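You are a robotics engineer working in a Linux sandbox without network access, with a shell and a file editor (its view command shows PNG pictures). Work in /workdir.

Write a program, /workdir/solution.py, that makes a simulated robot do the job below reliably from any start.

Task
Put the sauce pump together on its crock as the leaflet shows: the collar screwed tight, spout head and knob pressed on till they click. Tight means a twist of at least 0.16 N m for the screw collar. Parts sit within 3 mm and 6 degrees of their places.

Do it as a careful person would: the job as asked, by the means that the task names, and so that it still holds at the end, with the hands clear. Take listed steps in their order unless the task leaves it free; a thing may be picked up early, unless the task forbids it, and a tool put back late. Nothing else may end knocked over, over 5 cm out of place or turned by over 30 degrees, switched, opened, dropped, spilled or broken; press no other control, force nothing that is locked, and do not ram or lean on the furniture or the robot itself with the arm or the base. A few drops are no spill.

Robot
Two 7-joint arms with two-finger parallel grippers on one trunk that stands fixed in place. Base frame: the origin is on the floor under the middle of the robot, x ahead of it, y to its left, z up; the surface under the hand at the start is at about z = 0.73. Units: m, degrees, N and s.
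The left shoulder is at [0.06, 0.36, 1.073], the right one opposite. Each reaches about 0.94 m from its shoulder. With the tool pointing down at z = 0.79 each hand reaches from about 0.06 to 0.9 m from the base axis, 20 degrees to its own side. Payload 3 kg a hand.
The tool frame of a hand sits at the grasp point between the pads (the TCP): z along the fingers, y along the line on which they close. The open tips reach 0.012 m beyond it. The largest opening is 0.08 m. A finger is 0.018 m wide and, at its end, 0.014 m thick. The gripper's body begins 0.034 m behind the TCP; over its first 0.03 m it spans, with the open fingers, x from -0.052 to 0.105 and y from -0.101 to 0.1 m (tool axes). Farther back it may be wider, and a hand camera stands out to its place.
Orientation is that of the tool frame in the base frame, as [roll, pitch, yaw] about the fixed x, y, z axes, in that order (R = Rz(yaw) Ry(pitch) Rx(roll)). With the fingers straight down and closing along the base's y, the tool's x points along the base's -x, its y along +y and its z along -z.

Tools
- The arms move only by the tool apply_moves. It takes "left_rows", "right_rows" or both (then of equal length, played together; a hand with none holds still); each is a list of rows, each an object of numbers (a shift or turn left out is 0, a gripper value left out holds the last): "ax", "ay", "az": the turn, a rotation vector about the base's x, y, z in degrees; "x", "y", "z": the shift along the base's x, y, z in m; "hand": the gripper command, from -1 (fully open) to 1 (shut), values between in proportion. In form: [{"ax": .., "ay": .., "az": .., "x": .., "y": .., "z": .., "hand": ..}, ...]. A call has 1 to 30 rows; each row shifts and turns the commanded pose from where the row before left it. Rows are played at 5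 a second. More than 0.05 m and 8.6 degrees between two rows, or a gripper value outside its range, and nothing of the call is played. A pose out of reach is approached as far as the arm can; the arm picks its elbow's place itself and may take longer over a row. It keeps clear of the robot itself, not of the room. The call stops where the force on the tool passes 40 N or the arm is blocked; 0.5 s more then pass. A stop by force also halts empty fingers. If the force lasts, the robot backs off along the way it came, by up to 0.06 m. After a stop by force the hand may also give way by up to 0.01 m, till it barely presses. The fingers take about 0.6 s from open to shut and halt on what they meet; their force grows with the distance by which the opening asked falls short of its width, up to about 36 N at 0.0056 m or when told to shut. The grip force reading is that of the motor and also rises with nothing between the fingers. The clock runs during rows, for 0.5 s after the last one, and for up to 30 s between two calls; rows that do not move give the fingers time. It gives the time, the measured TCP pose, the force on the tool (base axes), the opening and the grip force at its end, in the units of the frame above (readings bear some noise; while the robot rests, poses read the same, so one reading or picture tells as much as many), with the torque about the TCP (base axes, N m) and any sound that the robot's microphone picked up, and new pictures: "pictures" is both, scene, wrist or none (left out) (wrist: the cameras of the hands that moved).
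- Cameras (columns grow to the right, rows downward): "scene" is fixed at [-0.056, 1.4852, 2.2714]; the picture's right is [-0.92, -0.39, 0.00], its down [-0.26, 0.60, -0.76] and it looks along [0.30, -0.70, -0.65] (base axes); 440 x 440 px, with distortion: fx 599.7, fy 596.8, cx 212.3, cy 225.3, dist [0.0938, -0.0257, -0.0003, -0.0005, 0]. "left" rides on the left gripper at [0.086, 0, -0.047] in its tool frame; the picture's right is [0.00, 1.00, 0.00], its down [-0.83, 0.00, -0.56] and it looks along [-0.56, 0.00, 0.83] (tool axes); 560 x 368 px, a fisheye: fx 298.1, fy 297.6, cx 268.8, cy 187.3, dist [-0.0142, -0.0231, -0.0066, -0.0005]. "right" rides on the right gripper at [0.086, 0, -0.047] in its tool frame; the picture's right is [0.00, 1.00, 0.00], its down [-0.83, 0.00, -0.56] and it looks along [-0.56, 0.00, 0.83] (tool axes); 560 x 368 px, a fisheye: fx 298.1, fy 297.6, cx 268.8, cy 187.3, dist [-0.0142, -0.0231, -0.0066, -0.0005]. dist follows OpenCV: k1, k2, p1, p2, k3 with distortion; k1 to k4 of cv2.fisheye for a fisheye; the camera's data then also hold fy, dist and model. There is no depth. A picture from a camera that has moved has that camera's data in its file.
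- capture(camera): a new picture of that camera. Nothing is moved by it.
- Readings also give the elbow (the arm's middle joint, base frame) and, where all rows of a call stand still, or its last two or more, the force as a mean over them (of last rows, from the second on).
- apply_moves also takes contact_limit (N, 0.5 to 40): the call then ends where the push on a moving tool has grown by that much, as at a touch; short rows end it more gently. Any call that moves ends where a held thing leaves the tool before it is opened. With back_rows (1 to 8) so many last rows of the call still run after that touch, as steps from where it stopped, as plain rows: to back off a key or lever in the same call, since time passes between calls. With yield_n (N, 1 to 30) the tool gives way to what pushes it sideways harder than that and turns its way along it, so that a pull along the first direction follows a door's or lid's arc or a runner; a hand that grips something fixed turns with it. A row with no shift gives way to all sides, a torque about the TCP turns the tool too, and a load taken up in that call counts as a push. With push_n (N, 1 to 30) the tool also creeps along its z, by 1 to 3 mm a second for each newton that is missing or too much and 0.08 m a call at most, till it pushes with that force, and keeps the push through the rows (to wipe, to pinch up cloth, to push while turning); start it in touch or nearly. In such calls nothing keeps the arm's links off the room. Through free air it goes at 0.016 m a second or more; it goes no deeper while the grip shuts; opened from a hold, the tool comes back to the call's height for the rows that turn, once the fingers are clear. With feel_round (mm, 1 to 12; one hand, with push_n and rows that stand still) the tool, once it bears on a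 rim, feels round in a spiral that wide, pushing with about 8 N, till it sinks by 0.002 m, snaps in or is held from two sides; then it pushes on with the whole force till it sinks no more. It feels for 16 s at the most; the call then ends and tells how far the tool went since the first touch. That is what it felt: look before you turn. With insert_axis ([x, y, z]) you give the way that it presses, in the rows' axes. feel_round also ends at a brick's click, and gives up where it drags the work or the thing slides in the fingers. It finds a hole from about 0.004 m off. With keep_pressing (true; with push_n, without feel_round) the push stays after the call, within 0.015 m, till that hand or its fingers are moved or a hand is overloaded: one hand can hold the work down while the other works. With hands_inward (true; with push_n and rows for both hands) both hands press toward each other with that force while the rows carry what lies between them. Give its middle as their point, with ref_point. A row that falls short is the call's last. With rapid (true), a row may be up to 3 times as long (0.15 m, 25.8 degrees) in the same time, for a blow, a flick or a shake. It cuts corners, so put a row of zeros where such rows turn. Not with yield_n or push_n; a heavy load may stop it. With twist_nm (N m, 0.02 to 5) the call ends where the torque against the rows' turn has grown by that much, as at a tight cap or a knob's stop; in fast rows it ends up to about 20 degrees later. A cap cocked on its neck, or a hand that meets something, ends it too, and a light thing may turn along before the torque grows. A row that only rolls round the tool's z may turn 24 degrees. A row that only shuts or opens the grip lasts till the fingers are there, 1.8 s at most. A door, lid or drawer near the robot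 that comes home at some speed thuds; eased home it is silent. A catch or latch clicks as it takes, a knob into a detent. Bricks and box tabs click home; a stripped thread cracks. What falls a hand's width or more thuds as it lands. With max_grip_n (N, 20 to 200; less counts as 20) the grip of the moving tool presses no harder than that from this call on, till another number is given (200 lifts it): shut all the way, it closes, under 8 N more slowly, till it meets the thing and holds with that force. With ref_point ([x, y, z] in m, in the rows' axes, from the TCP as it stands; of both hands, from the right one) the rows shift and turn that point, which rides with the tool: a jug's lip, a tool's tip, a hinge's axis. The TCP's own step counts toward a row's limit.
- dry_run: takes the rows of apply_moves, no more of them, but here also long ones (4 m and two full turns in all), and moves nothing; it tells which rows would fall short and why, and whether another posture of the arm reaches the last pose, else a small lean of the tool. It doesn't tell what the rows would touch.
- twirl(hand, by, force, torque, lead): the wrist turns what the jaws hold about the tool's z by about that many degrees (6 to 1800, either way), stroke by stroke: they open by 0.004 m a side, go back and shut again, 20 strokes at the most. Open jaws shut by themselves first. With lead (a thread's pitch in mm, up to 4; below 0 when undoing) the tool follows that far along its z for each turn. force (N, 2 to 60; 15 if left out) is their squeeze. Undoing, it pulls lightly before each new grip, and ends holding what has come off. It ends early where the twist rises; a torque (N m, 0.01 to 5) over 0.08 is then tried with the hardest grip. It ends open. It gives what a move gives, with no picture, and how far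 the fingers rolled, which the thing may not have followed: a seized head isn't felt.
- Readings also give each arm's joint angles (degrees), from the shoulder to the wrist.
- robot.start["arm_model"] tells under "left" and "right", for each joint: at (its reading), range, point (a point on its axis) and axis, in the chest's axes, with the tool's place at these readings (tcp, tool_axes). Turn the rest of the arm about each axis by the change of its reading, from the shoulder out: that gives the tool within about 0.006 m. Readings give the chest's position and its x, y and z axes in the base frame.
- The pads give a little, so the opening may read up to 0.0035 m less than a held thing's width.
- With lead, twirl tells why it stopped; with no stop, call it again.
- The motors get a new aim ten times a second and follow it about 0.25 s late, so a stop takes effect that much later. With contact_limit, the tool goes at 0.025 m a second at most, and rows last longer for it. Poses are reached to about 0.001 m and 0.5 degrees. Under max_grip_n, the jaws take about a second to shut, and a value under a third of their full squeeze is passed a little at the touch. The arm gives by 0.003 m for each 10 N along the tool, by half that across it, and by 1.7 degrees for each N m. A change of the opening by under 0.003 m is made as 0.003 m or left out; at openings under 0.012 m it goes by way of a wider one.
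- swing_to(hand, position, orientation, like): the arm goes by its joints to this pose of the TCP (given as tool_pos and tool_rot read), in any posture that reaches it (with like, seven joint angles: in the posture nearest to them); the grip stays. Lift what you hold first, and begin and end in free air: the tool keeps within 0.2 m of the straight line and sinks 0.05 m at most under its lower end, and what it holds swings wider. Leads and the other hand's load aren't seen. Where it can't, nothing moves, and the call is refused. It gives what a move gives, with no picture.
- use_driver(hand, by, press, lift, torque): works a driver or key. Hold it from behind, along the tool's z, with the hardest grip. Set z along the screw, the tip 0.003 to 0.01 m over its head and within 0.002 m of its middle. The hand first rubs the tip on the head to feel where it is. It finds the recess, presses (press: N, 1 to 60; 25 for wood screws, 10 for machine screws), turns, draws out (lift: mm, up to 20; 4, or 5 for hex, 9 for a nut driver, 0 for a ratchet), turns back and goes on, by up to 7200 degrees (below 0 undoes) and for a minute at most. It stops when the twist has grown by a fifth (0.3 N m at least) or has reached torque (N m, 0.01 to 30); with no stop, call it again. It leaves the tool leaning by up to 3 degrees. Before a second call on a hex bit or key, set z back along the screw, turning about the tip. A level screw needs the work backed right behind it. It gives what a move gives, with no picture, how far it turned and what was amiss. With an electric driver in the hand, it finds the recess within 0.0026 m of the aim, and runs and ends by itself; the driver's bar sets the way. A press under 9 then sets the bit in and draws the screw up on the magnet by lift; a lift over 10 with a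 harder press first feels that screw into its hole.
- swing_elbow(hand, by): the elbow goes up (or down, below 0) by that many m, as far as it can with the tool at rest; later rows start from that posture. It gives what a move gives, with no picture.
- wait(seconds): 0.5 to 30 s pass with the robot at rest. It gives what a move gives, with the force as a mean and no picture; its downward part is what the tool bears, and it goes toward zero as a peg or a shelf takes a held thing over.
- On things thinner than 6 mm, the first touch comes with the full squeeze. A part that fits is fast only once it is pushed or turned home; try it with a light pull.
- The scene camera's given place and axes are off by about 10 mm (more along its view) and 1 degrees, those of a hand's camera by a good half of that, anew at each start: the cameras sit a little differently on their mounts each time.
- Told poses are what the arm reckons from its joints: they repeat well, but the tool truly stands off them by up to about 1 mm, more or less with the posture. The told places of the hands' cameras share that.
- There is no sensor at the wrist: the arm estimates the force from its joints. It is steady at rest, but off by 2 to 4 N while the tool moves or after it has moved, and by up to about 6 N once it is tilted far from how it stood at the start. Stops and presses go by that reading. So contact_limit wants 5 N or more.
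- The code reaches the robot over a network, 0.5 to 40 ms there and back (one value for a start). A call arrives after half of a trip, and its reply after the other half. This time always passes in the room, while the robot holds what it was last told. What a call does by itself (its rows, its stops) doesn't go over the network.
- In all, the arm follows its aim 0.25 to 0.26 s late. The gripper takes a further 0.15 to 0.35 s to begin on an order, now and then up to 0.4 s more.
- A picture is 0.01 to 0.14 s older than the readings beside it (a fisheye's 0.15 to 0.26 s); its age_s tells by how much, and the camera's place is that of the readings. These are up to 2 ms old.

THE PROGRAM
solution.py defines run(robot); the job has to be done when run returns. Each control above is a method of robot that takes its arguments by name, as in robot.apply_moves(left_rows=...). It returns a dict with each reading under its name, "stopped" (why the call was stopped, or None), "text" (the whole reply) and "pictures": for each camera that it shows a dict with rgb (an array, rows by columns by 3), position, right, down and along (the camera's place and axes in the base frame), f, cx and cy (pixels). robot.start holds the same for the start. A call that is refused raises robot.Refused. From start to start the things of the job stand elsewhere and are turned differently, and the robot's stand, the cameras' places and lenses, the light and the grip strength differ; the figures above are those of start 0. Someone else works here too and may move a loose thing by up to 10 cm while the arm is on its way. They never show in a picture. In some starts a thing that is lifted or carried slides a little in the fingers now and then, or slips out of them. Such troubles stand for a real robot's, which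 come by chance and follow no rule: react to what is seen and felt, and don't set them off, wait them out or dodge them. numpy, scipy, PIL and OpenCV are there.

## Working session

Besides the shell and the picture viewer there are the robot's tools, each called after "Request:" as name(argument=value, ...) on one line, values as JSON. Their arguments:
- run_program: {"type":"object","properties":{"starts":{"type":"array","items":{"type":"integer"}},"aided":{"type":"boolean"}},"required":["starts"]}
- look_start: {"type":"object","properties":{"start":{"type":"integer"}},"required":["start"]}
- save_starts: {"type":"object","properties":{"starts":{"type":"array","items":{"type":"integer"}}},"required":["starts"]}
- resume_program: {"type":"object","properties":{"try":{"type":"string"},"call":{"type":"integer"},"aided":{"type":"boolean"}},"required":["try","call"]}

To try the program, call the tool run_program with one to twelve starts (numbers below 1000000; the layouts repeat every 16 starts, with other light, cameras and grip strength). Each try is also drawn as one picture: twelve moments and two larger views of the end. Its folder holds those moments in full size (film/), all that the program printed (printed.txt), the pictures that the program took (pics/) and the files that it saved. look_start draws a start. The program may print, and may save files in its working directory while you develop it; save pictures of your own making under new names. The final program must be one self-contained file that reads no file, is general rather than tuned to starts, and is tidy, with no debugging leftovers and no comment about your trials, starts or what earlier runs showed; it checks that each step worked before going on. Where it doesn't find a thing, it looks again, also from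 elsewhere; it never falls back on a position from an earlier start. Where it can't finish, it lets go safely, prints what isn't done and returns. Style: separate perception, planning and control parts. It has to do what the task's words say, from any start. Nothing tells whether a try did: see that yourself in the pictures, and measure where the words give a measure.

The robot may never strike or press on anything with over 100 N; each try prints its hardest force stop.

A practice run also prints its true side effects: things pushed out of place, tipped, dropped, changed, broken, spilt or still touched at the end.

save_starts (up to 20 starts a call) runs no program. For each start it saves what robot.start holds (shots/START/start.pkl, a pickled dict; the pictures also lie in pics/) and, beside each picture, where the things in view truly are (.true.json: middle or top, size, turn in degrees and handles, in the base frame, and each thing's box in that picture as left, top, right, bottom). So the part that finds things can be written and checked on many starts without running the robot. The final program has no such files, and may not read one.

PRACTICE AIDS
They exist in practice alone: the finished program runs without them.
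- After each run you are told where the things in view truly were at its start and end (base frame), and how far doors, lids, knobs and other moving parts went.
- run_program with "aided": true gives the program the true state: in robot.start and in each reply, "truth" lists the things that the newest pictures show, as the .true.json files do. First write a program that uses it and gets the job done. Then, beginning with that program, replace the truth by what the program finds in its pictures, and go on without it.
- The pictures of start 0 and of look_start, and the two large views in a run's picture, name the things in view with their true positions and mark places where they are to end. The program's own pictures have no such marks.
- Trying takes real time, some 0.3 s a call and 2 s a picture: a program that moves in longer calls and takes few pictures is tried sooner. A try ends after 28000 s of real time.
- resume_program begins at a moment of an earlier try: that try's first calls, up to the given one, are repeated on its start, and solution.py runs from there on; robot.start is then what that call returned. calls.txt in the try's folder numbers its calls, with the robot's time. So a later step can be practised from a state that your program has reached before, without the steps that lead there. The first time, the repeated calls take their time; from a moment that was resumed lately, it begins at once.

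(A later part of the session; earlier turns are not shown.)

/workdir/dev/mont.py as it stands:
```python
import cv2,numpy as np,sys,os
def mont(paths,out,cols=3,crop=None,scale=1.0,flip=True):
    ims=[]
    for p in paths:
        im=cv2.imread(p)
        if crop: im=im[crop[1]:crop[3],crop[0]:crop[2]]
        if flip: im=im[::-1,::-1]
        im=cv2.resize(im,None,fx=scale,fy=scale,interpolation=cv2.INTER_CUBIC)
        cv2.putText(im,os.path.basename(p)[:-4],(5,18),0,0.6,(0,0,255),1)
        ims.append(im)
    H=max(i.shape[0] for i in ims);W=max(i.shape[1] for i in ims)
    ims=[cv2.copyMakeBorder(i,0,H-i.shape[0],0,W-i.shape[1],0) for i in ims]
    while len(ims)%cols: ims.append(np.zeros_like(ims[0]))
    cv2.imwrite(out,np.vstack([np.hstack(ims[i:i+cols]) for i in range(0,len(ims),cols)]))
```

View /workdir/view/a.png

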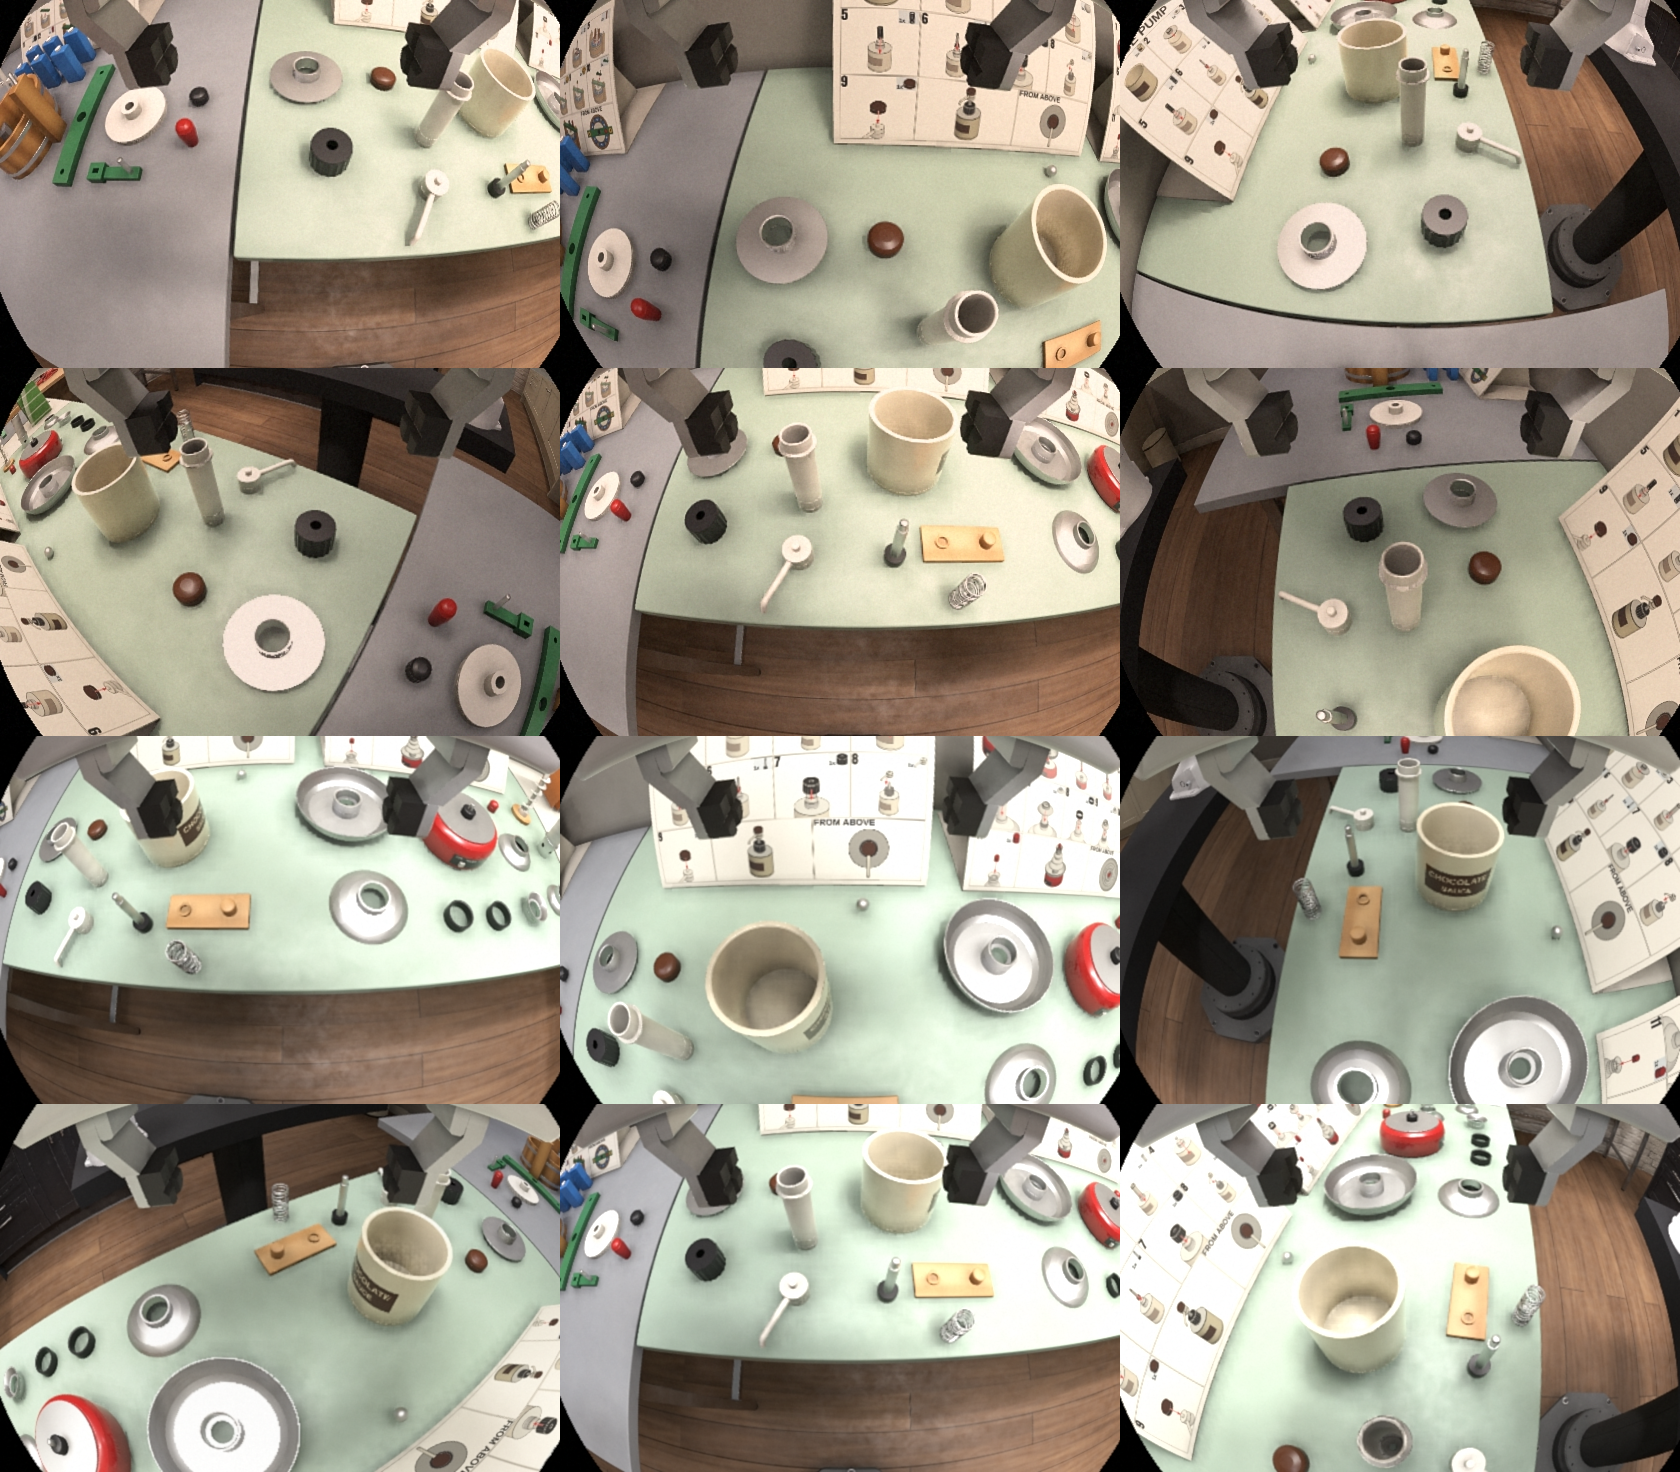

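Request:
run_program(starts=[3,4,5,6,7,8,9,10,11,12,14,15], aided=true)

```text
start 3: the program ran to its end; ended at 41 s after 26 calls; force stops 0; side effects: none; picture: runs/015_start3/film.png
truly, at the start (base frame, m): sauce crock middle [0.742, 0.069, 0.782], turned 72.0 degrees; crock lid middle [0.703, 0.211, 0.744], turned 90.0 degrees; pump barrel middle [0.494, -0.055, 0.794], turned -47.0 degrees; valve ball middle [0.722, -0.182, 0.739], turned -113.0 degrees; pump spring middle [0.561, -0.071, 0.76], turned -33.0 degrees; pump plunger middle [0.615, -0.049, 0.774], turned -135.0 degrees; screw collar middle [0.53, 0.107, 0.747], turned -96.0 degrees; spout head middle [0.736, -0.075, 0.747], turned 156.0 degrees; push knob middle [0.513, 0.014, 0.74], turned -74.0 degrees; crank grip middle [0.6, 0.325, 0.752], turned -90.0 degrees; crank nut middle [0.67, 0.325, 0.741], turned -90.0 degrees; small parts board middle [0.55, -0.187, 0.742], turned -90.0 degrees; churn crank middle [0.55, 0.435, 0.753], turned -90.0 degrees; fountain basin middle [0.73, -0.382, 0.745], turned -90.0 degrees; can lid middle [0.65, 0.43, 0.743], turned -90.0 degrees; large tier middle [0.56, -0.397, 0.743], turned -90.0 degrees
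truly, at the end (base frame, m): sauce crock middle [0.742, 0.069, 0.782], turned 72.0 degrees; crock lid middle [0.703, 0.211, 0.744], turned 90.0 degrees; pump barrel middle [0.494, -0.055, 0.794], turned -47.0 degrees; valve ball middle [0.722, -0.182, 0.739], turned -113.0 degrees; pump spring middle [0.561, -0.071, 0.76], turned -33.0 degrees; pump plunger middle [0.615, -0.049, 0.774], turned -135.0 degrees; screw collar middle [0.53, 0.107, 0.747], turned -96.0 degrees; spout head middle [0.736, -0.075, 0.747], turned 156.0 degrees; push knob middle [0.513, 0.014, 0.74], turned -74.0 degrees; small parts board middle [0.55, -0.187, 0.742], turned -90.0 degrees; leaflet middle [0.947, -0.042, 0.863], turned -91.0 degrees; churn crank middle [0.55, 0.435, 0.753], turned -90.0 degrees; crank grip middle [0.6, 0.325, 0.752], turned -90.0 degrees; can lid middle [0.65, 0.43, 0.743], turned -90.0 degrees; churn bridge middle [0.65, 0.54, 0.737], turned 0.0 degrees; crank nut middle [0.67, 0.325, 0.741], turned -90.0 degrees
[12, 20, -78, -134, 35, 109, 12, 20, -77, -132, 36, 110]

start 4: the program ran to its end; ended at 41 s after 26 calls; force stops 0; side effects: none; picture: runs/015_start4/film.png
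truly, at the start (base frame, m): sauce crock middle [0.771, 0.049, 0.782], turned -94.0 degrees; crock lid middle [0.739, 0.22, 0.744], turned 179.0 degrees; pump barrel middle [0.627, 0.016, 0.794], turned -49.0 degrees; valve ball middle [0.547, 0.209, 0.739], turned 166.0 degrees; pump spring middle [0.673, 0.085, 0.76], turned -51.0 degrees; pump plunger middle [0.601, 0.087, 0.774], turned 45.0 degrees; screw collar middle [0.607, 0.254, 0.747], turned 103.0 degrees; spout head middle [0.766, -0.087, 0.747], turned -59.0 degrees; push knob middle [0.639, 0.324, 0.74], turned 13.0 degrees; small parts board middle [0.6, -0.088, 0.742], turned -90.0 degrees; large tier middle [0.61, -0.297, 0.743], turned -90.0 degrees; fountain basin middle [0.78, -0.283, 0.745], turned -90.0 degrees; tier spacer middle [0.59, -0.428, 0.738], turned -90.0 degrees; crank grip middle [0.65, 0.425, 0.752], turned -90.0 degrees; fountain base middle [0.74, -0.467, 0.772], turned -90.0 degrees; leaflet middle [0.976, 0.004, 0.863], turned -89.0 degrees
truly, at the end (base frame, m): sauce crock middle [0.771, 0.049, 0.782], turned -94.0 degrees; crock lid middle [0.739, 0.22, 0.744], turned 179.0 degrees; pump barrel middle [0.627, 0.016, 0.794], turned -49.0 degrees; valve ball middle [0.547, 0.209, 0.739], turned 166.0 degrees; pump spring middle [0.673, 0.085, 0.76], turned -51.0 degrees; pump plunger middle [0.601, 0.087, 0.774], turned 45.0 degrees; screw collar middle [0.607, 0.254, 0.747], turned 103.0 degrees; spout head middle [0.766, -0.087, 0.747], turned -59.0 degrees; push knob middle [0.639, 0.324, 0.74], turned 13.0 degrees; small parts board middle [0.6, -0.088, 0.742], turned -90.0 degrees; leaflet middle [0.976, 0.004, 0.863], turned -89.0 degrees; churn crank middle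 [0.6, 0.535, 0.753], turned -90.0 degrees; large tier middle [0.61, -0.297, 0.743], turned -90.0 degrees; fountain basin middle [0.78, -0.283, 0.745], turned -90.0 degrees; crank grip middle [0.65, 0.425, 0.752], turned -90.0 degrees; can lid middle [0.7, 0.53, 0.743], turned -90.0 degrees
[12, 22, -77, -131, 36, 110, 12, 20, -77, -133, 36, 109]

start 5: the program ran to its end; ended at 41 s after 26 calls; force stops 0; side effects: none; picture: runs/015_start5/film.png
truly, at the start (base frame, m): sauce crock middle [0.742, -0.022, 0.782], turned 8.0 degrees; crock lid middle [0.737, 0.139, 0.744], turned -42.0 degrees; pump barrel middle [0.518, -0.061, 0.794], turned -3.0 degrees; valve ball middle [0.489, -0.157, 0.739], turned 159.0 degrees; pump spring middle [0.519, 0.057, 0.76], turned 143.0 degrees; pump plunger middle [0.776, -0.164, 0.774], turned -110.0 degrees; screw collar middle [0.619, 0.15, 0.747], turned -92.0 degrees; spout head middle [0.607, -0.035, 0.747], turned -98.0 degrees; push knob middle [0.502, 0.144, 0.74], turned -43.0 degrees; crank grip middle [0.6, 0.325, 0.752], turned -90.0 degrees; crank nut middle [0.67, 0.325, 0.741], turned -90.0 degrees; small parts board middle [0.55, -0.188, 0.742], turned -90.0 degrees; can lid middle [0.65, 0.43, 0.743], turned -90.0 degrees; churn crank middle [0.55, 0.435, 0.753], turned -90.0 degrees; large tier middle [0.56, -0.397, 0.743], turned -90.0 degrees; churn bridge middle [0.65, 0.54, 0.737], turned 0.0 degrees
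truly, at the end (base frame, m): sauce crock middle [0.742, -0.022, 0.782], turned 8.0 degrees; crock lid middle [0.737, 0.139, 0.744], turned -42.0 degrees; pump barrel middle [0.518, -0.061, 0.794], turned -3.0 degrees; valve ball middle [0.489, -0.157, 0.739], turned 159.0 degrees; pump spring middle [0.519, 0.057, 0.76], turned 143.0 degrees; pump plunger middle [0.776, -0.164, 0.774], turned -110.0 degrees; screw collar middle [0.619, 0.15, 0.747], turned -92.0 degrees; spout head middle [0.607, -0.035, 0.747], turned -98.0 degrees; push knob middle [0.502, 0.144, 0.74], turned -43.0 degrees; small parts board middle [0.55, -0.188, 0.742], turned -90.0 degrees; leaflet middle [0.945, -0.068, 0.863], turned -91.0 degrees; churn crank middle [0.55, 0.435, 0.753], turned -90.0 degrees; crank grip middle [0.6, 0.325, 0.752], turned -90.0 degrees; can lid middle [0.65, 0.43, 0.743], turned -90.0 degrees; churn bridge middle [0.65, 0.54, 0.737], turned 0.0 degrees; crank nut middle [0.67, 0.325, 0.741], turned -90.0 degrees
[12, 20, -77, -133, 36, 109, 12, 20, -77, -132, 36, 110]

start 6: the program ran to its end; ended at 42 s after 26 calls; force stops 0; side effects: none; picture: runs/015_start6/film.png
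truly, at the start (base frame, m): sauce crock middle [0.685, 0.118, 0.782], turned -87.0 degrees; crock lid middle [0.744, 0.286, 0.744], turned 138.0 degrees; pump barrel middle [0.78, -0.005, 0.794], turned 28.0 degrees; valve ball middle [0.723, -0.085, 0.739], turned 23.0 degrees; pump spring middle [0.795, 0.091, 0.76], turned -124.0 degrees; pump plunger middle [0.789, 0.157, 0.774], turned 131.0 degrees; screw collar middle [0.606, 0.29, 0.747], turned 76.0 degrees; spout head middle [0.578, 0.166, 0.747], turned 178.0 degrees; push knob middle [0.51, 0.197, 0.74], turned 64.0 degrees; large tier middle [0.56, -0.247, 0.743], turned -90.0 degrees; small parts board middle [0.55, -0.037, 0.742], turned -90.0 degrees; fountain basin middle [0.73, -0.232, 0.745], turned -90.0 degrees; crank grip middle [0.6, 0.475, 0.752], turned -90.0 degrees; tier spacer middle [0.54, -0.377, 0.738], turned -90.0 degrees; fountain base middle [0.69, -0.417, 0.772], turned -90.0 degrees; crank nut middle [0.67, 0.475, 0.741], turned -90.0 degrees
truly, at the end (base frame, m): sauce crock middle [0.685, 0.118, 0.782], turned -87.0 degrees; crock lid middle [0.744, 0.286, 0.744], turned 138.0 degrees; pump barrel middle [0.78, -0.005, 0.794], turned 28.0 degrees; valve ball middle [0.723, -0.085, 0.739], turned 23.0 degrees; pump spring middle [0.795, 0.091, 0.76], turned -124.0 degrees; pump plunger middle [0.789, 0.157, 0.774], turned 131.0 degrees; screw collar middle [0.606, 0.29, 0.747], turned 76.0 degrees; spout head middle [0.578, 0.166, 0.747], turned 178.0 degrees; push knob middle [0.51, 0.197, 0.74], turned 64.0 degrees; small parts board middle [0.55, -0.037, 0.742], turned -90.0 degrees; fountain basin middle [0.73, -0.232, 0.745], turned -90.0 degrees; crank grip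 middle [0.6, 0.475, 0.752], turned -90.0 degrees; large tier middle [0.56, -0.247, 0.743], turned -90.0 degrees; churn crank middle [0.55, 0.585, 0.753], turned -90.0 degrees; leaflet middle [0.943, 0.139, 0.863], turned -91.0 degrees; crank nut middle [0.67, 0.475, 0.741], turned -90.0 degrees
[12, 22, -76, -132, 37, 110, 12, 19, -78, -134, 35, 109]

start 7: the program ran to its end; ended at 42 s after 26 calls; force stops 0; side effects: none; picture: runs/015_start7/film.png
truly, at the start (base frame, m): sauce crock middle [0.621, 0.119, 0.782], turned -14.0 degrees; crock lid middle [0.767, 0.311, 0.744], turned 73.0 degrees; pump barrel middle [0.752, 0.195, 0.794], turned 21.0 degrees; valve ball middle [0.757, -0.14, 0.739], turned -127.0 degrees; pump spring middle [0.485, -0.112, 0.76], turned 1.0 degrees; pump plunger middle [0.583, 0.014, 0.774], turned -102.0 degrees; screw collar middle [0.491, 0.201, 0.747], turned 6.0 degrees; spout head middle [0.723, -0.01, 0.747], turned 55.0 degrees; push knob middle [0.639, 0.241, 0.74], turned -94.0 degrees; small parts board middle [0.55, -0.088, 0.742], turned -90.0 degrees; crank grip middle [0.6, 0.425, 0.752], turned -90.0 degrees; fountain basin middle [0.73, -0.283, 0.745], turned -90.0 degrees; large tier middle [0.56, -0.297, 0.743], turned -90.0 degrees; crank nut middle [0.67, 0.425, 0.741], turned -90.0 degrees; leaflet middle [0.942, -0.022, 0.863], turned -93.0 degrees; churn crank middle [0.55, 0.535, 0.753], turned -90.0 degrees
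truly, at the end (base frame, m): sauce crock middle [0.621, 0.119, 0.782], turned -14.0 degrees; crock lid middle [0.767, 0.311, 0.744], turned 73.0 degrees; pump barrel middle [0.752, 0.195, 0.794], turned 21.0 degrees; valve ball middle [0.757, -0.14, 0.739], turned -127.0 degrees; pump spring middle [0.485, -0.112, 0.76], turned 1.0 degrees; pump plunger middle [0.583, 0.014, 0.774], turned -102.0 degrees; screw collar middle [0.491, 0.201, 0.747], turned 6.0 degrees; spout head middle [0.723, -0.01, 0.747], turned 55.0 degrees; push knob middle [0.639, 0.241, 0.74], turned -94.0 degrees; small parts board middle [0.55, -0.088, 0.742], turned -90.0 degrees; leaflet middle [0.942, -0.022, 0.863], turned -93.0 degrees; churn crank middle [0.55, 0.535, 0.753], turned -90.0 degrees; crank grip middle [0.6, 0.425, 0.752], turned -90.0 degrees; fountain basin middle [0.73, -0.283, 0.745], turned -90.0 degrees; large tier middle [0.56, -0.297, 0.743], turned -90.0 degrees; can lid middle [0.65, 0.53, 0.743], turned -90.0 degrees
[12, 21, -77, -132, 36, 110, 12, 20, -78, -133, 36, 109]

start 8: the program ran to its end; ended at 41 s after 26 calls; force stops 0; side effects: none; picture: runs/015_start8/film.png
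truly, at the start (base frame, m): sauce crock middle [0.656, -0.032, 0.782], turned -140.0 degrees; crock lid middle [0.728, 0.134, 0.744], turned 148.0 degrees; pump barrel middle [0.79, -0.137, 0.794], turned 163.0 degrees; valve ball middle [0.532, -0.081, 0.739], turned 30.0 degrees; pump spring middle [0.605, 0.169, 0.76], turned 44.0 degrees; pump plunger middle [0.512, -0.005, 0.774], turned 42.0 degrees; screw collar middle [0.579, 0.094, 0.747], turned -85.0 degrees; spout head middle [0.684, -0.222, 0.747], turned 143.0 degrees; push knob middle [0.494, 0.182, 0.74], turned -172.0 degrees; small parts board middle [0.55, -0.188, 0.742], turned -90.0 degrees; crank grip middle [0.6, 0.325, 0.752], turned -90.0 degrees; churn crank middle [0.55, 0.435, 0.753], turned -90.0 degrees; fountain basin middle [0.73, -0.383, 0.745], turned -90.0 degrees; large tier middle [0.56, -0.397, 0.743], turned -90.0 degrees; crank nut middle [0.67, 0.325, 0.741], turned -90.0 degrees; leaflet middle [0.935, -0.069, 0.863], turned -88.0 degrees
truly, at the end (base frame, m): sauce crock middle [0.656, -0.032, 0.782], turned -140.0 degrees; crock lid middle [0.728, 0.134, 0.744], turned 148.0 degrees; pump barrel middle [0.79, -0.137, 0.794], turned 163.0 degrees; valve ball middle [0.532, -0.081, 0.739], turned 30.0 degrees; pump spring middle [0.605, 0.169, 0.76], turned 44.0 degrees; pump plunger middle [0.512, -0.005, 0.774], turned 42.0 degrees; screw collar middle [0.579, 0.094, 0.747], turned -85.0 degrees; spout head middle [0.684, -0.222, 0.747], turned 143.0 degrees; push knob middle [0.494, 0.182, 0.74], turned -172.0 degrees; leaflet middle [0.935, -0.069, 0.863], turned -88.0 degrees; small parts board middle [0.55, -0.188, 0.742], turned -90.0 degrees; churn crank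 middle [0.55, 0.435, 0.753], turned -90.0 degrees; crank grip middle [0.6, 0.325, 0.752], turned -90.0 degrees; can lid middle [0.65, 0.43, 0.743], turned -90.0 degrees; churn bridge middle [0.65, 0.54, 0.737], turned 0.0 degrees; crank nut middle [0.67, 0.325, 0.741], turned -90.0 degrees
[12, 21, -77, -132, 36, 110, 12, 20, -77, -133, 36, 109]

start 9: the program ran to its end; ended at 41 s after 26 calls; force stops 0; side effects: none; picture: runs/015_start9/film.png
truly, at the start (base frame, m): sauce crock middle [0.596, -0.046, 0.782], turned 99.0 degrees; crock lid middle [0.641, 0.145, 0.744], turned -7.0 degrees; pump barrel middle [0.663, -0.257, 0.794], turned -133.0 degrees; valve ball middle [0.573, -0.297, 0.739], turned 53.0 degrees; pump spring middle [0.697, -0.196, 0.76], turned -57.0 degrees; pump plunger middle [0.77, -0.2, 0.774], turned -57.0 degrees; screw collar middle [0.708, 0.001, 0.747], turned 175.0 degrees; spout head middle [0.775, -0.108, 0.747], turned 82.0 degrees; push knob middle [0.528, 0.164, 0.74], turned -75.0 degrees; small parts board middle [0.55, -0.188, 0.742], turned -90.0 degrees; large tier middle [0.56, -0.397, 0.743], turned -90.0 degrees; fountain basin middle [0.73, -0.383, 0.745], turned -90.0 degrees; tier spacer middle [0.54, -0.528, 0.738], turned -90.0 degrees; crank grip middle [0.6, 0.325, 0.752], turned -90.0 degrees; crank nut middle [0.67, 0.325, 0.741], turned -90.0 degrees; fountain base middle [0.69, -0.567, 0.772], turned -90.0 degrees
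truly, at the end (base frame, m): sauce crock middle [0.596, -0.046, 0.782], turned 99.0 degrees; crock lid middle [0.641, 0.145, 0.744], turned -7.0 degrees; pump barrel middle [0.663, -0.257, 0.794], turned -133.0 degrees; valve ball middle [0.573, -0.297, 0.739], turned 53.0 degrees; pump spring middle [0.697, -0.196, 0.76], turned -57.0 degrees; pump plunger middle [0.77, -0.2, 0.774], turned -57.0 degrees; screw collar middle [0.708, 0.001, 0.747], turned 175.0 degrees; spout head middle [0.775, -0.108, 0.747], turned 82.0 degrees; push knob middle [0.528, 0.164, 0.74], turned -75.0 degrees; leaflet middle [0.939, -0.027, 0.863], turned -90.0 degrees; small parts board middle [0.55, -0.188, 0.742], turned -90.0 degrees; churn crank middle [0.55, 0.435, 0.753], turned -90.0 degrees; crank grip middle [0.6, 0.325, 0.752], turned -90.0 degrees; can lid middle [0.65, 0.43, 0.743], turned -90.0 degrees; churn bridge middle [0.65, 0.54, 0.737], turned 0.0 degrees; crank nut middle [0.67, 0.325, 0.741], turned -90.0 degrees
[12, 20, -78, -134, 35, 108, 13, 20, -77, -133, 36, 109]

start 10: the program ran to its end; ended at 42 s after 26 calls; force stops 0; side effects: none; picture: runs/015_start10/film.png
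truly, at the start (base frame, m): sauce crock middle [0.552, -0.03, 0.782], turned -97.0 degrees; crock lid middle [0.662, 0.128, 0.744], turned 80.0 degrees; pump barrel middle [0.696, -0.212, 0.794], turned 116.0 degrees; valve ball middle [0.673, -0.053, 0.739], turned -161.0 degrees; pump spring middle [0.755, -0.108, 0.76], turned 95.0 degrees; pump plunger middle [0.754, -0.19, 0.774], turned -170.0 degrees; screw collar middle [0.536, 0.15, 0.747], turned 61.0 degrees; spout head middle [0.763, 0.008, 0.747], turned 175.0 degrees; push knob middle [0.521, 0.081, 0.74], turned -180.0 degrees; crank grip middle [0.6, 0.325, 0.752], turned -90.0 degrees; crank nut middle [0.67, 0.325, 0.741], turned -90.0 degrees; small parts board middle [0.55, -0.187, 0.742], turned -90.0 degrees; can lid middle [0.65, 0.43, 0.743], turned -90.0 degrees; large tier middle [0.56, -0.397, 0.743], turned -90.0 degrees; churn crank middle [0.55, 0.435, 0.753], turned -90.0 degrees; leaflet middle [0.939, -0.027, 0.863], turned -90.0 degrees
truly, at the end (base frame, m): sauce crock middle [0.552, -0.03, 0.782], turned -97.0 degrees; crock lid middle [0.662, 0.128, 0.744], turned 80.0 degrees; pump barrel middle [0.696, -0.212, 0.794], turned 116.0 degrees; valve ball middle [0.673, -0.053, 0.739], turned -161.0 degrees; pump spring middle [0.755, -0.108, 0.76], turned 95.0 degrees; pump plunger middle [0.754, -0.19, 0.774], turned -170.0 degrees; screw collar middle [0.536, 0.15, 0.747], turned 61.0 degrees; spout head middle [0.763, 0.008, 0.747], turned 175.0 degrees; push knob middle [0.521, 0.081, 0.74], turned -180.0 degrees; leaflet middle [0.939, -0.027, 0.863], turned -90.0 degrees; small parts board middle [0.55, -0.187, 0.742], turned -90.0 degrees; churn crank middle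 [0.55, 0.435, 0.753], turned -90.0 degrees; crank grip middle [0.6, 0.325, 0.752], turned -90.0 degrees; can lid middle [0.65, 0.43, 0.743], turned -90.0 degrees; churn bridge middle [0.65, 0.54, 0.737], turned 0.0 degrees; crank nut middle [0.67, 0.325, 0.741], turned -90.0 degrees
[12, 20, -77, -133, 36, 109, 12, 21, -77, -132, 36, 109]

start 11: the program ran to its end; ended at 41 s after 26 calls; force stops 0; side effects: none; picture: runs/015_start11/film.png
truly, at the start (base frame, m): sauce crock middle [0.534, 0.07, 0.782], turned 82.0 degrees; crock lid middle [0.754, 0.132, 0.744], turned 101.0 degrees; pump barrel middle [0.774, -0.108, 0.794], turned 67.0 degrees; valve ball middle [0.715, -0.003, 0.739], turned -176.0 degrees; pump spring middle [0.612, -0.053, 0.76], turned 31.0 degrees; pump plunger middle [0.589, -0.307, 0.774], turned -49.0 degrees; screw collar middle [0.633, -0.149, 0.747], turned -6.0 degrees; spout head middle [0.507, -0.064, 0.747], turned -168.0 degrees; push knob middle [0.629, 0.19, 0.74], turned -43.0 degrees; crank grip middle [0.6, 0.325, 0.752], turned -90.0 degrees; crank nut middle [0.67, 0.325, 0.741], turned -90.0 degrees; can lid middle [0.65, 0.43, 0.743], turned -90.0 degrees; small parts board middle [0.55, -0.187, 0.742], turned -90.0 degrees; churn crank middle [0.55, 0.435, 0.753], turned -90.0 degrees; fountain basin middle [0.73, -0.382, 0.745], turned -90.0 degrees; leaflet middle [0.934, 0.004, 0.863], turned -90.0 degrees
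truly, at the end (base frame, m): sauce crock middle [0.534, 0.07, 0.782], turned 82.0 degrees; crock lid middle [0.754, 0.132, 0.744], turned 101.0 degrees; pump barrel middle [0.774, -0.108, 0.794], turned 67.0 degrees; valve ball middle [0.715, -0.003, 0.739], turned -176.0 degrees; pump spring middle [0.612, -0.053, 0.76], turned 31.0 degrees; pump plunger middle [0.589, -0.307, 0.774], turned -49.0 degrees; screw collar middle [0.633, -0.149, 0.747], turned -6.0 degrees; spout head middle [0.507, -0.064, 0.747], turned -168.0 degrees; push knob middle [0.629, 0.19, 0.74], turned -43.0 degrees; leaflet middle [0.934, 0.004, 0.863], turned -90.0 degrees; small parts board middle [0.55, -0.187, 0.742], turned -90.0 degrees; churn crank middle [0.55, 0.435, 0.753], turned -90.0 degrees; crank grip middle [0.6, 0.325, 0.752], turned -90.0 degrees; can lid middle [0.65, 0.43, 0.743], turned -90.0 degrees; churn bridge middle [0.65, 0.54, 0.737], turned 0.0 degrees; crank nut middle [0.67, 0.325, 0.741], turned -90.0 degrees
[12, 20, -78, -133, 36, 109, 13, 20, -77, -133, 36, 110]

start 12: the program ran to its end; ended at 42 s after 26 calls; force stops 0; side effects: none; picture: runs/015_start12/film.png
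truly, at the start (base frame, m): sauce crock middle [0.662, 0.138, 0.782], turned -27.0 degrees; crock lid middle [0.655, 0.295, 0.744], turned 105.0 degrees; pump barrel middle [0.767, 0.016, 0.794], turned -104.0 degrees; valve ball middle [0.51, 0.055, 0.739], turned -91.0 degrees; pump spring middle [0.743, -0.051, 0.76], turned -133.0 degrees; pump plunger middle [0.627, -0.085, 0.774], turned -87.0 degrees; screw collar middle [0.659, -0.011, 0.747], turned -36.0 degrees; spout head middle [0.51, 0.131, 0.747], turned -59.0 degrees; push knob middle [0.491, 0.266, 0.74], turned -36.0 degrees; large tier middle [0.56, -0.247, 0.743], turned -90.0 degrees; fountain basin middle [0.73, -0.232, 0.745], turned -90.0 degrees; small parts board middle [0.55, -0.037, 0.742], turned -90.0 degrees; tier spacer middle [0.54, -0.377, 0.738], turned -90.0 degrees; crank grip middle [0.6, 0.475, 0.752], turned -90.0 degrees; fountain base middle [0.69, -0.417, 0.772], turned -90.0 degrees; crank nut middle [0.67, 0.475, 0.741], turned -90.0 degrees
truly, at the end (base frame, m): sauce crock middle [0.662, 0.138, 0.782], turned -27.0 degrees; crock lid middle [0.655, 0.295, 0.744], turned 105.0 degrees; pump barrel middle [0.767, 0.016, 0.794], turned -104.0 degrees; valve ball middle [0.51, 0.055, 0.739], turned -91.0 degrees; pump spring middle [0.743, -0.051, 0.76], turned -133.0 degrees; pump plunger middle [0.627, -0.085, 0.774], turned -87.0 degrees; screw collar middle [0.659, -0.011, 0.747], turned -36.0 degrees; spout head middle [0.51, 0.131, 0.747], turned -59.0 degrees; push knob middle [0.491, 0.266, 0.74], turned -36.0 degrees; small parts board middle [0.55, -0.037, 0.742], turned -90.0 degrees; fountain basin middle [0.73, -0.232, 0.745], turned -90.0 degrees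; crank grip middle [0.6, 0.475, 0.752], turned -90.0 degrees; large tier middle [0.56, -0.247, 0.743], turned -90.0 degrees; churn crank middle [0.55, 0.585, 0.753], turned -90.0 degrees; leaflet middle [0.935, 0.144, 0.863], turned -85.0 degrees; crank nut middle [0.67, 0.475, 0.741], turned -90.0 degrees
[12, 21, -77, -133, 36, 109, 12, 20, -78, -134, 36, 109]

start 14: the program ran to its end; ended at 42 s after 26 calls; force stops 0; side effects: none; picture: runs/015_start14/film.png
truly, at the start (base frame, m): sauce crock middle [0.702, 0.1, 0.782], turned -93.0 degrees; crock lid middle [0.785, 0.265, 0.744], turned -49.0 degrees; pump barrel middle [0.537, -0.107, 0.794], turned -67.0 degrees; valve ball middle [0.553, 0.267, 0.739], turned 91.0 degrees; pump spring middle [0.763, -0.002, 0.76], turned -119.0 degrees; pump plunger middle [0.727, -0.087, 0.774], turned -138.0 degrees; screw collar middle [0.635, 0.211, 0.747], turned -22.0 degrees; spout head middle [0.809, 0.118, 0.747], turned -171.0 degrees; push knob middle [0.61, 0.292, 0.74], turned -21.0 degrees; large tier middle [0.61, -0.247, 0.743], turned -90.0 degrees; fountain basin middle [0.78, -0.233, 0.745], turned -90.0 degrees; crank grip middle [0.65, 0.475, 0.752], turned -90.0 degrees; tier spacer middle [0.59, -0.378, 0.738], turned -90.0 degrees; fountain base middle [0.74, -0.417, 0.772], turned -90.0 degrees; small parts board middle [0.6, -0.038, 0.742], turned -90.0 degrees; crank nut middle [0.72, 0.475, 0.741], turned -90.0 degrees
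truly, at the end (base frame, m): sauce crock middle [0.702, 0.1, 0.782], turned -93.0 degrees; crock lid middle [0.785, 0.265, 0.744], turned -49.0 degrees; pump barrel middle [0.537, -0.107, 0.794], turned -67.0 degrees; valve ball middle [0.553, 0.267, 0.739], turned 91.0 degrees; pump spring middle [0.763, -0.002, 0.76], turned -119.0 degrees; pump plunger middle [0.727, -0.087, 0.774], turned -138.0 degrees; screw collar middle [0.635, 0.211, 0.747], turned -22.0 degrees; spout head middle [0.809, 0.118, 0.747], turned -171.0 degrees; push knob middle [0.61, 0.292, 0.74], turned -21.0 degrees; small parts board middle [0.6, -0.038, 0.742], turned -90.0 degrees; large tier middle [0.61, -0.247, 0.743], turned -90.0 degrees; fountain basin middle [0.78, -0.233, 0.745], turned -90.0 degrees; churn crank middle [0.6, 0.585, 0.753], turned -90.0 degrees; crank grip middle [0.65, 0.475, 0.752], turned -90.0 degrees; leaflet middle [0.987, 0.136, 0.863], turned -92.0 degrees; can lid middle [0.7, 0.58, 0.743], turned -90.0 degrees
[12, 21, -77, -133, 36, 110, 12, 21, -77, -132, 36, 110]

start 15: the program ran to its end; ended at 41 s after 26 calls; force stops 0; side effects: none; picture: runs/015_start15/film.png
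truly, at the start (base frame, m): sauce crock middle [0.721, -0.011, 0.782], turned -62.0 degrees; crock lid middle [0.727, 0.157, 0.744], turned -103.0 degrees; pump barrel middle [0.735, -0.213, 0.794], turned -124.0 degrees; valve ball middle [0.643, -0.127, 0.739], turned -86.0 degrees; pump spring middle [0.6, 0.07, 0.76], turned -64.0 degrees; pump plunger middle [0.838, -0.267, 0.774], turned 19.0 degrees; screw collar middle [0.501, -0.037, 0.747], turned 77.0 degrees; spout head middle [0.739, -0.142, 0.747], turned -77.0 degrees; push knob middle [0.613, 0.132, 0.74], turned -43.0 degrees; small parts board middle [0.55, -0.187, 0.742], turned -90.0 degrees; large tier middle [0.56, -0.397, 0.743], turned -90.0 degrees; crank grip middle [0.6, 0.325, 0.752], turned -90.0 degrees; crank nut middle [0.67, 0.325, 0.741], turned -90.0 degrees; fountain basin middle [0.73, -0.382, 0.745], turned -90.0 degrees; tier spacer middle [0.54, -0.527, 0.738], turned -90.0 degrees; can lid middle [0.65, 0.43, 0.743], turned -90.0 degrees
truly, at the end (base frame, m): sauce crock middle [0.721, -0.011, 0.782], turned -62.0 degrees; crock lid middle [0.727, 0.157, 0.744], turned -103.0 degrees; pump barrel middle [0.735, -0.213, 0.794], turned -124.0 degrees; valve ball middle [0.643, -0.127, 0.739], turned -86.0 degrees; pump spring middle [0.6, 0.07, 0.76], turned -64.0 degrees; pump plunger middle [0.838, -0.267, 0.774], turned 19.0 degrees; screw collar middle [0.501, -0.037, 0.747], turned 77.0 degrees; spout head middle [0.739, -0.142, 0.747], turned -77.0 degrees; push knob middle [0.613, 0.132, 0.74], turned -43.0 degrees; leaflet middle [0.939, -0.014, 0.863], turned -93.0 degrees; small parts board middle [0.55, -0.187, 0.742], turned -90.0 degrees; churn crank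 middle [0.55, 0.435, 0.753], turned -90.0 degrees; crank grip middle [0.6, 0.325, 0.752], turned -90.0 degrees; can lid middle [0.65, 0.43, 0.743], turned -90.0 degrees; churn bridge middle [0.65, 0.54, 0.737], turned 0.0 degrees; crank nut middle [0.67, 0.325, 0.741], turned -90.0 degrees
[12, 20, -78, -133, 36, 110, 12, 21, -77, -132, 36, 110]
```

```bash
cd /workdir; ls runs/006_start13/*.png | xargs -n1 basename | tr '\n' ' '; python -c "
import sys; sys.path.insert(0,'dev')
from mont import mont
r='runs/003_start0/'; q='runs/006_start13/'
mont([r+n+'.png' for n in ['spring0','spring1','plunger0','head0']]+[q+n+'.png' for n in ['lid_held','barrel_held','spring_held','plunger_held']],'view/a.png',4,crop=(160,60,380,368),scale=2)
"
```

```text
ball_done.png ball_held.png ball_over.png ball_pre.png barrel_done.png barrel_down.png barrel_held.png barrel_over.png barrel_pre.png film.png lid_done.png lid_down.png lid_held.png lid_over.png lid_pre.png plunger_done.png plunger_down.png plunger_held.png plunger_over.png plunger_pre.png spring_done.png spring_down.png spring_held.png spring_over.png spring_pre.png 
```

View /workdir/view/a.png

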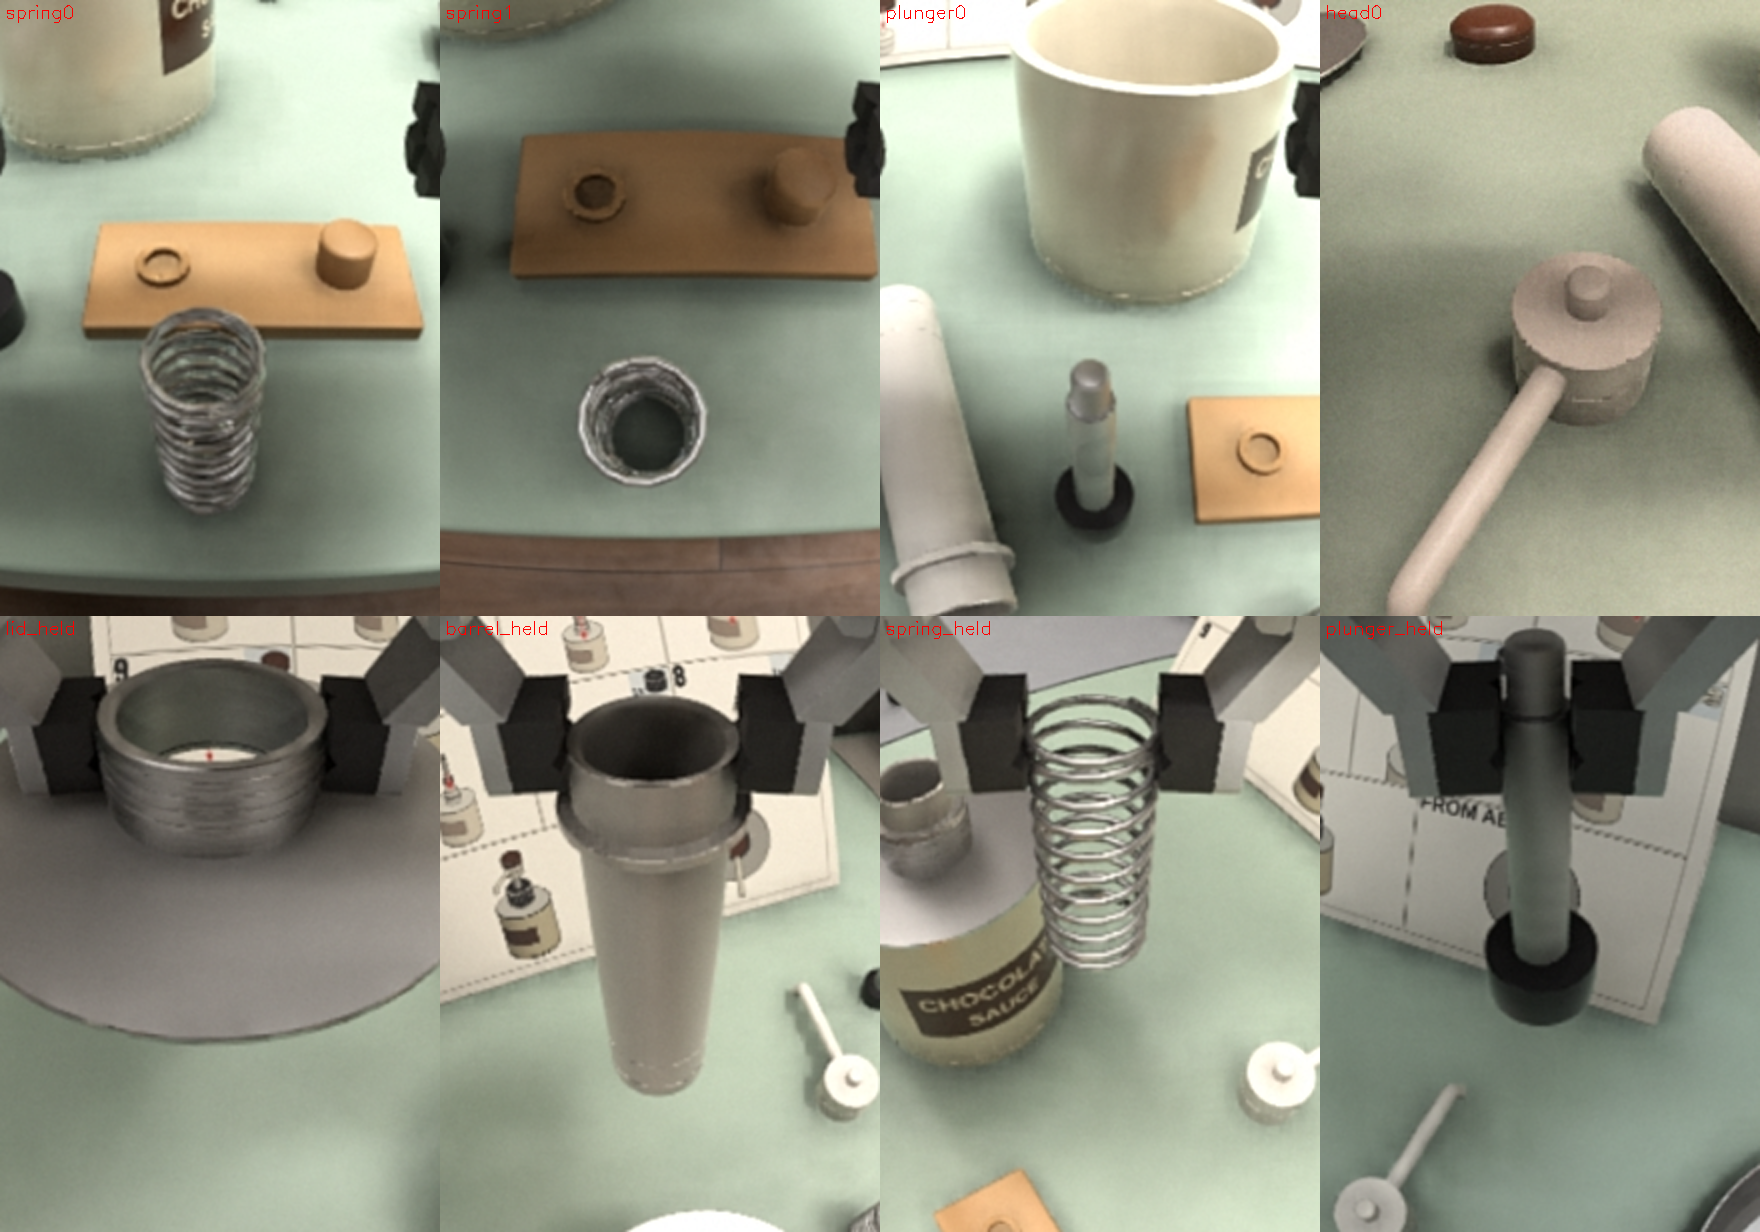

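```bash
cd /workdir; cat > dev/chk.py <<'EOF'
import pickle,glob,numpy as np
from scipy.spatial.transform import Rotation as Rot
for f in sorted(glob.glob('runs/01[45]_*/survey.pkl'))[:6]:
    d=pickle.load(open(f,'rb'))
    for i in (0,6):
        v=d['views'][i]; p=v['pic']; R=Rot.from_euler('xyz',v['rot'],degrees=True).as_matrix()
        print(f[5:16],v['arm'],np.round(R.T@(np.array(p['position'])-v['pos']),4),np.round(R.T@p['along'],3),p['f'],p['cx'],p['cy'],p['dist'],p['rgb'].shape)
EOF
python dev/chk.py
```

```text
014_start0/ left [ 0.086  -0.0003 -0.0472] [-0.563 -0.001  0.827] 298.1 268.8 187.3 [-0.0142 -0.0231 -0.0066 -0.0005] (368, 560, 3)
014_start0/ right [ 0.0852  0.0002 -0.0475] [-0.563 -0.001  0.826] 298.1 268.8 187.3 [-0.0142 -0.0231 -0.0066 -0.0005] (368, 560, 3)
014_start1/ left [ 0.0861  0.0004 -0.0473] [-0.561 -0.002  0.828] 298.1 268.8 187.3 [-0.0142 -0.0231 -0.0066 -0.0005] (368, 560, 3)
014_start1/ right [ 0.0855 -0.0003 -0.0474] [-0.562 -0.001  0.827] 298.1 268.8 187.3 [-0.0142 -0.0231 -0.0066 -0.0005] (368, 560, 3)
014_start2/ left [ 0.0858 -0.0001 -0.047 ] [-0.562 -0.001  0.827] 298.1 268.8 187.3 [-0.0142 -0.0231 -0.0066 -0.0005] (368, 560, 3)
014_start2/ right [ 0.0863  0.0004 -0.047 ] [-0.562  0.001  0.827] 298.1 268.8 187.3 [-0.0142 -0.0231 -0.0066 -0.0005] (368, 560, 3)
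015_start10 left [ 0.0855 -0.0004 -0.0473] [-0.563 -0.001  0.826] 298.1 268.8 187.3 [-0.0142 -0.0231 -0.0066 -0.0005] (368, 560, 3)
015_start10 right [ 0.0862  0.0003 -0.0472] [-0.563 -0.     0.827] 298.1 268.8 187.3 [-0.0142 -0.0231 -0.0066 -0.0005] (368, 560, 3)
015_start11 left [ 0.0853  0.0002 -0.0473] [-0.562 -0.001  0.827] 298.1 268.8 187.3 [-0.0142 -0.0231 -0.0066 -0.0005] (368, 560, 3)
015_start11 right [ 0.0862 -0.0002 -0.0473] [-0.562  0.     0.827] 298.1 268.8 187.3 [-0.0142 -0.0231 -0.0066 -0.0005] (368, 560, 3)
015_start12 left [ 0.0856  0.0003 -0.0474] [-0.563 -0.002  0.826] 298.1 268.8 187.3 [-0.0142 -0.0231 -0.0066 -0.0005] (368, 560, 3)
015_start12 right [ 0.0854 -0.0006 -0.0473] [-0.564 -0.001  0.826] 298.1 268.8 187.3 [-0.0142 -0.0231 -0.0066 -0.0005] (368, 560, 3)
```

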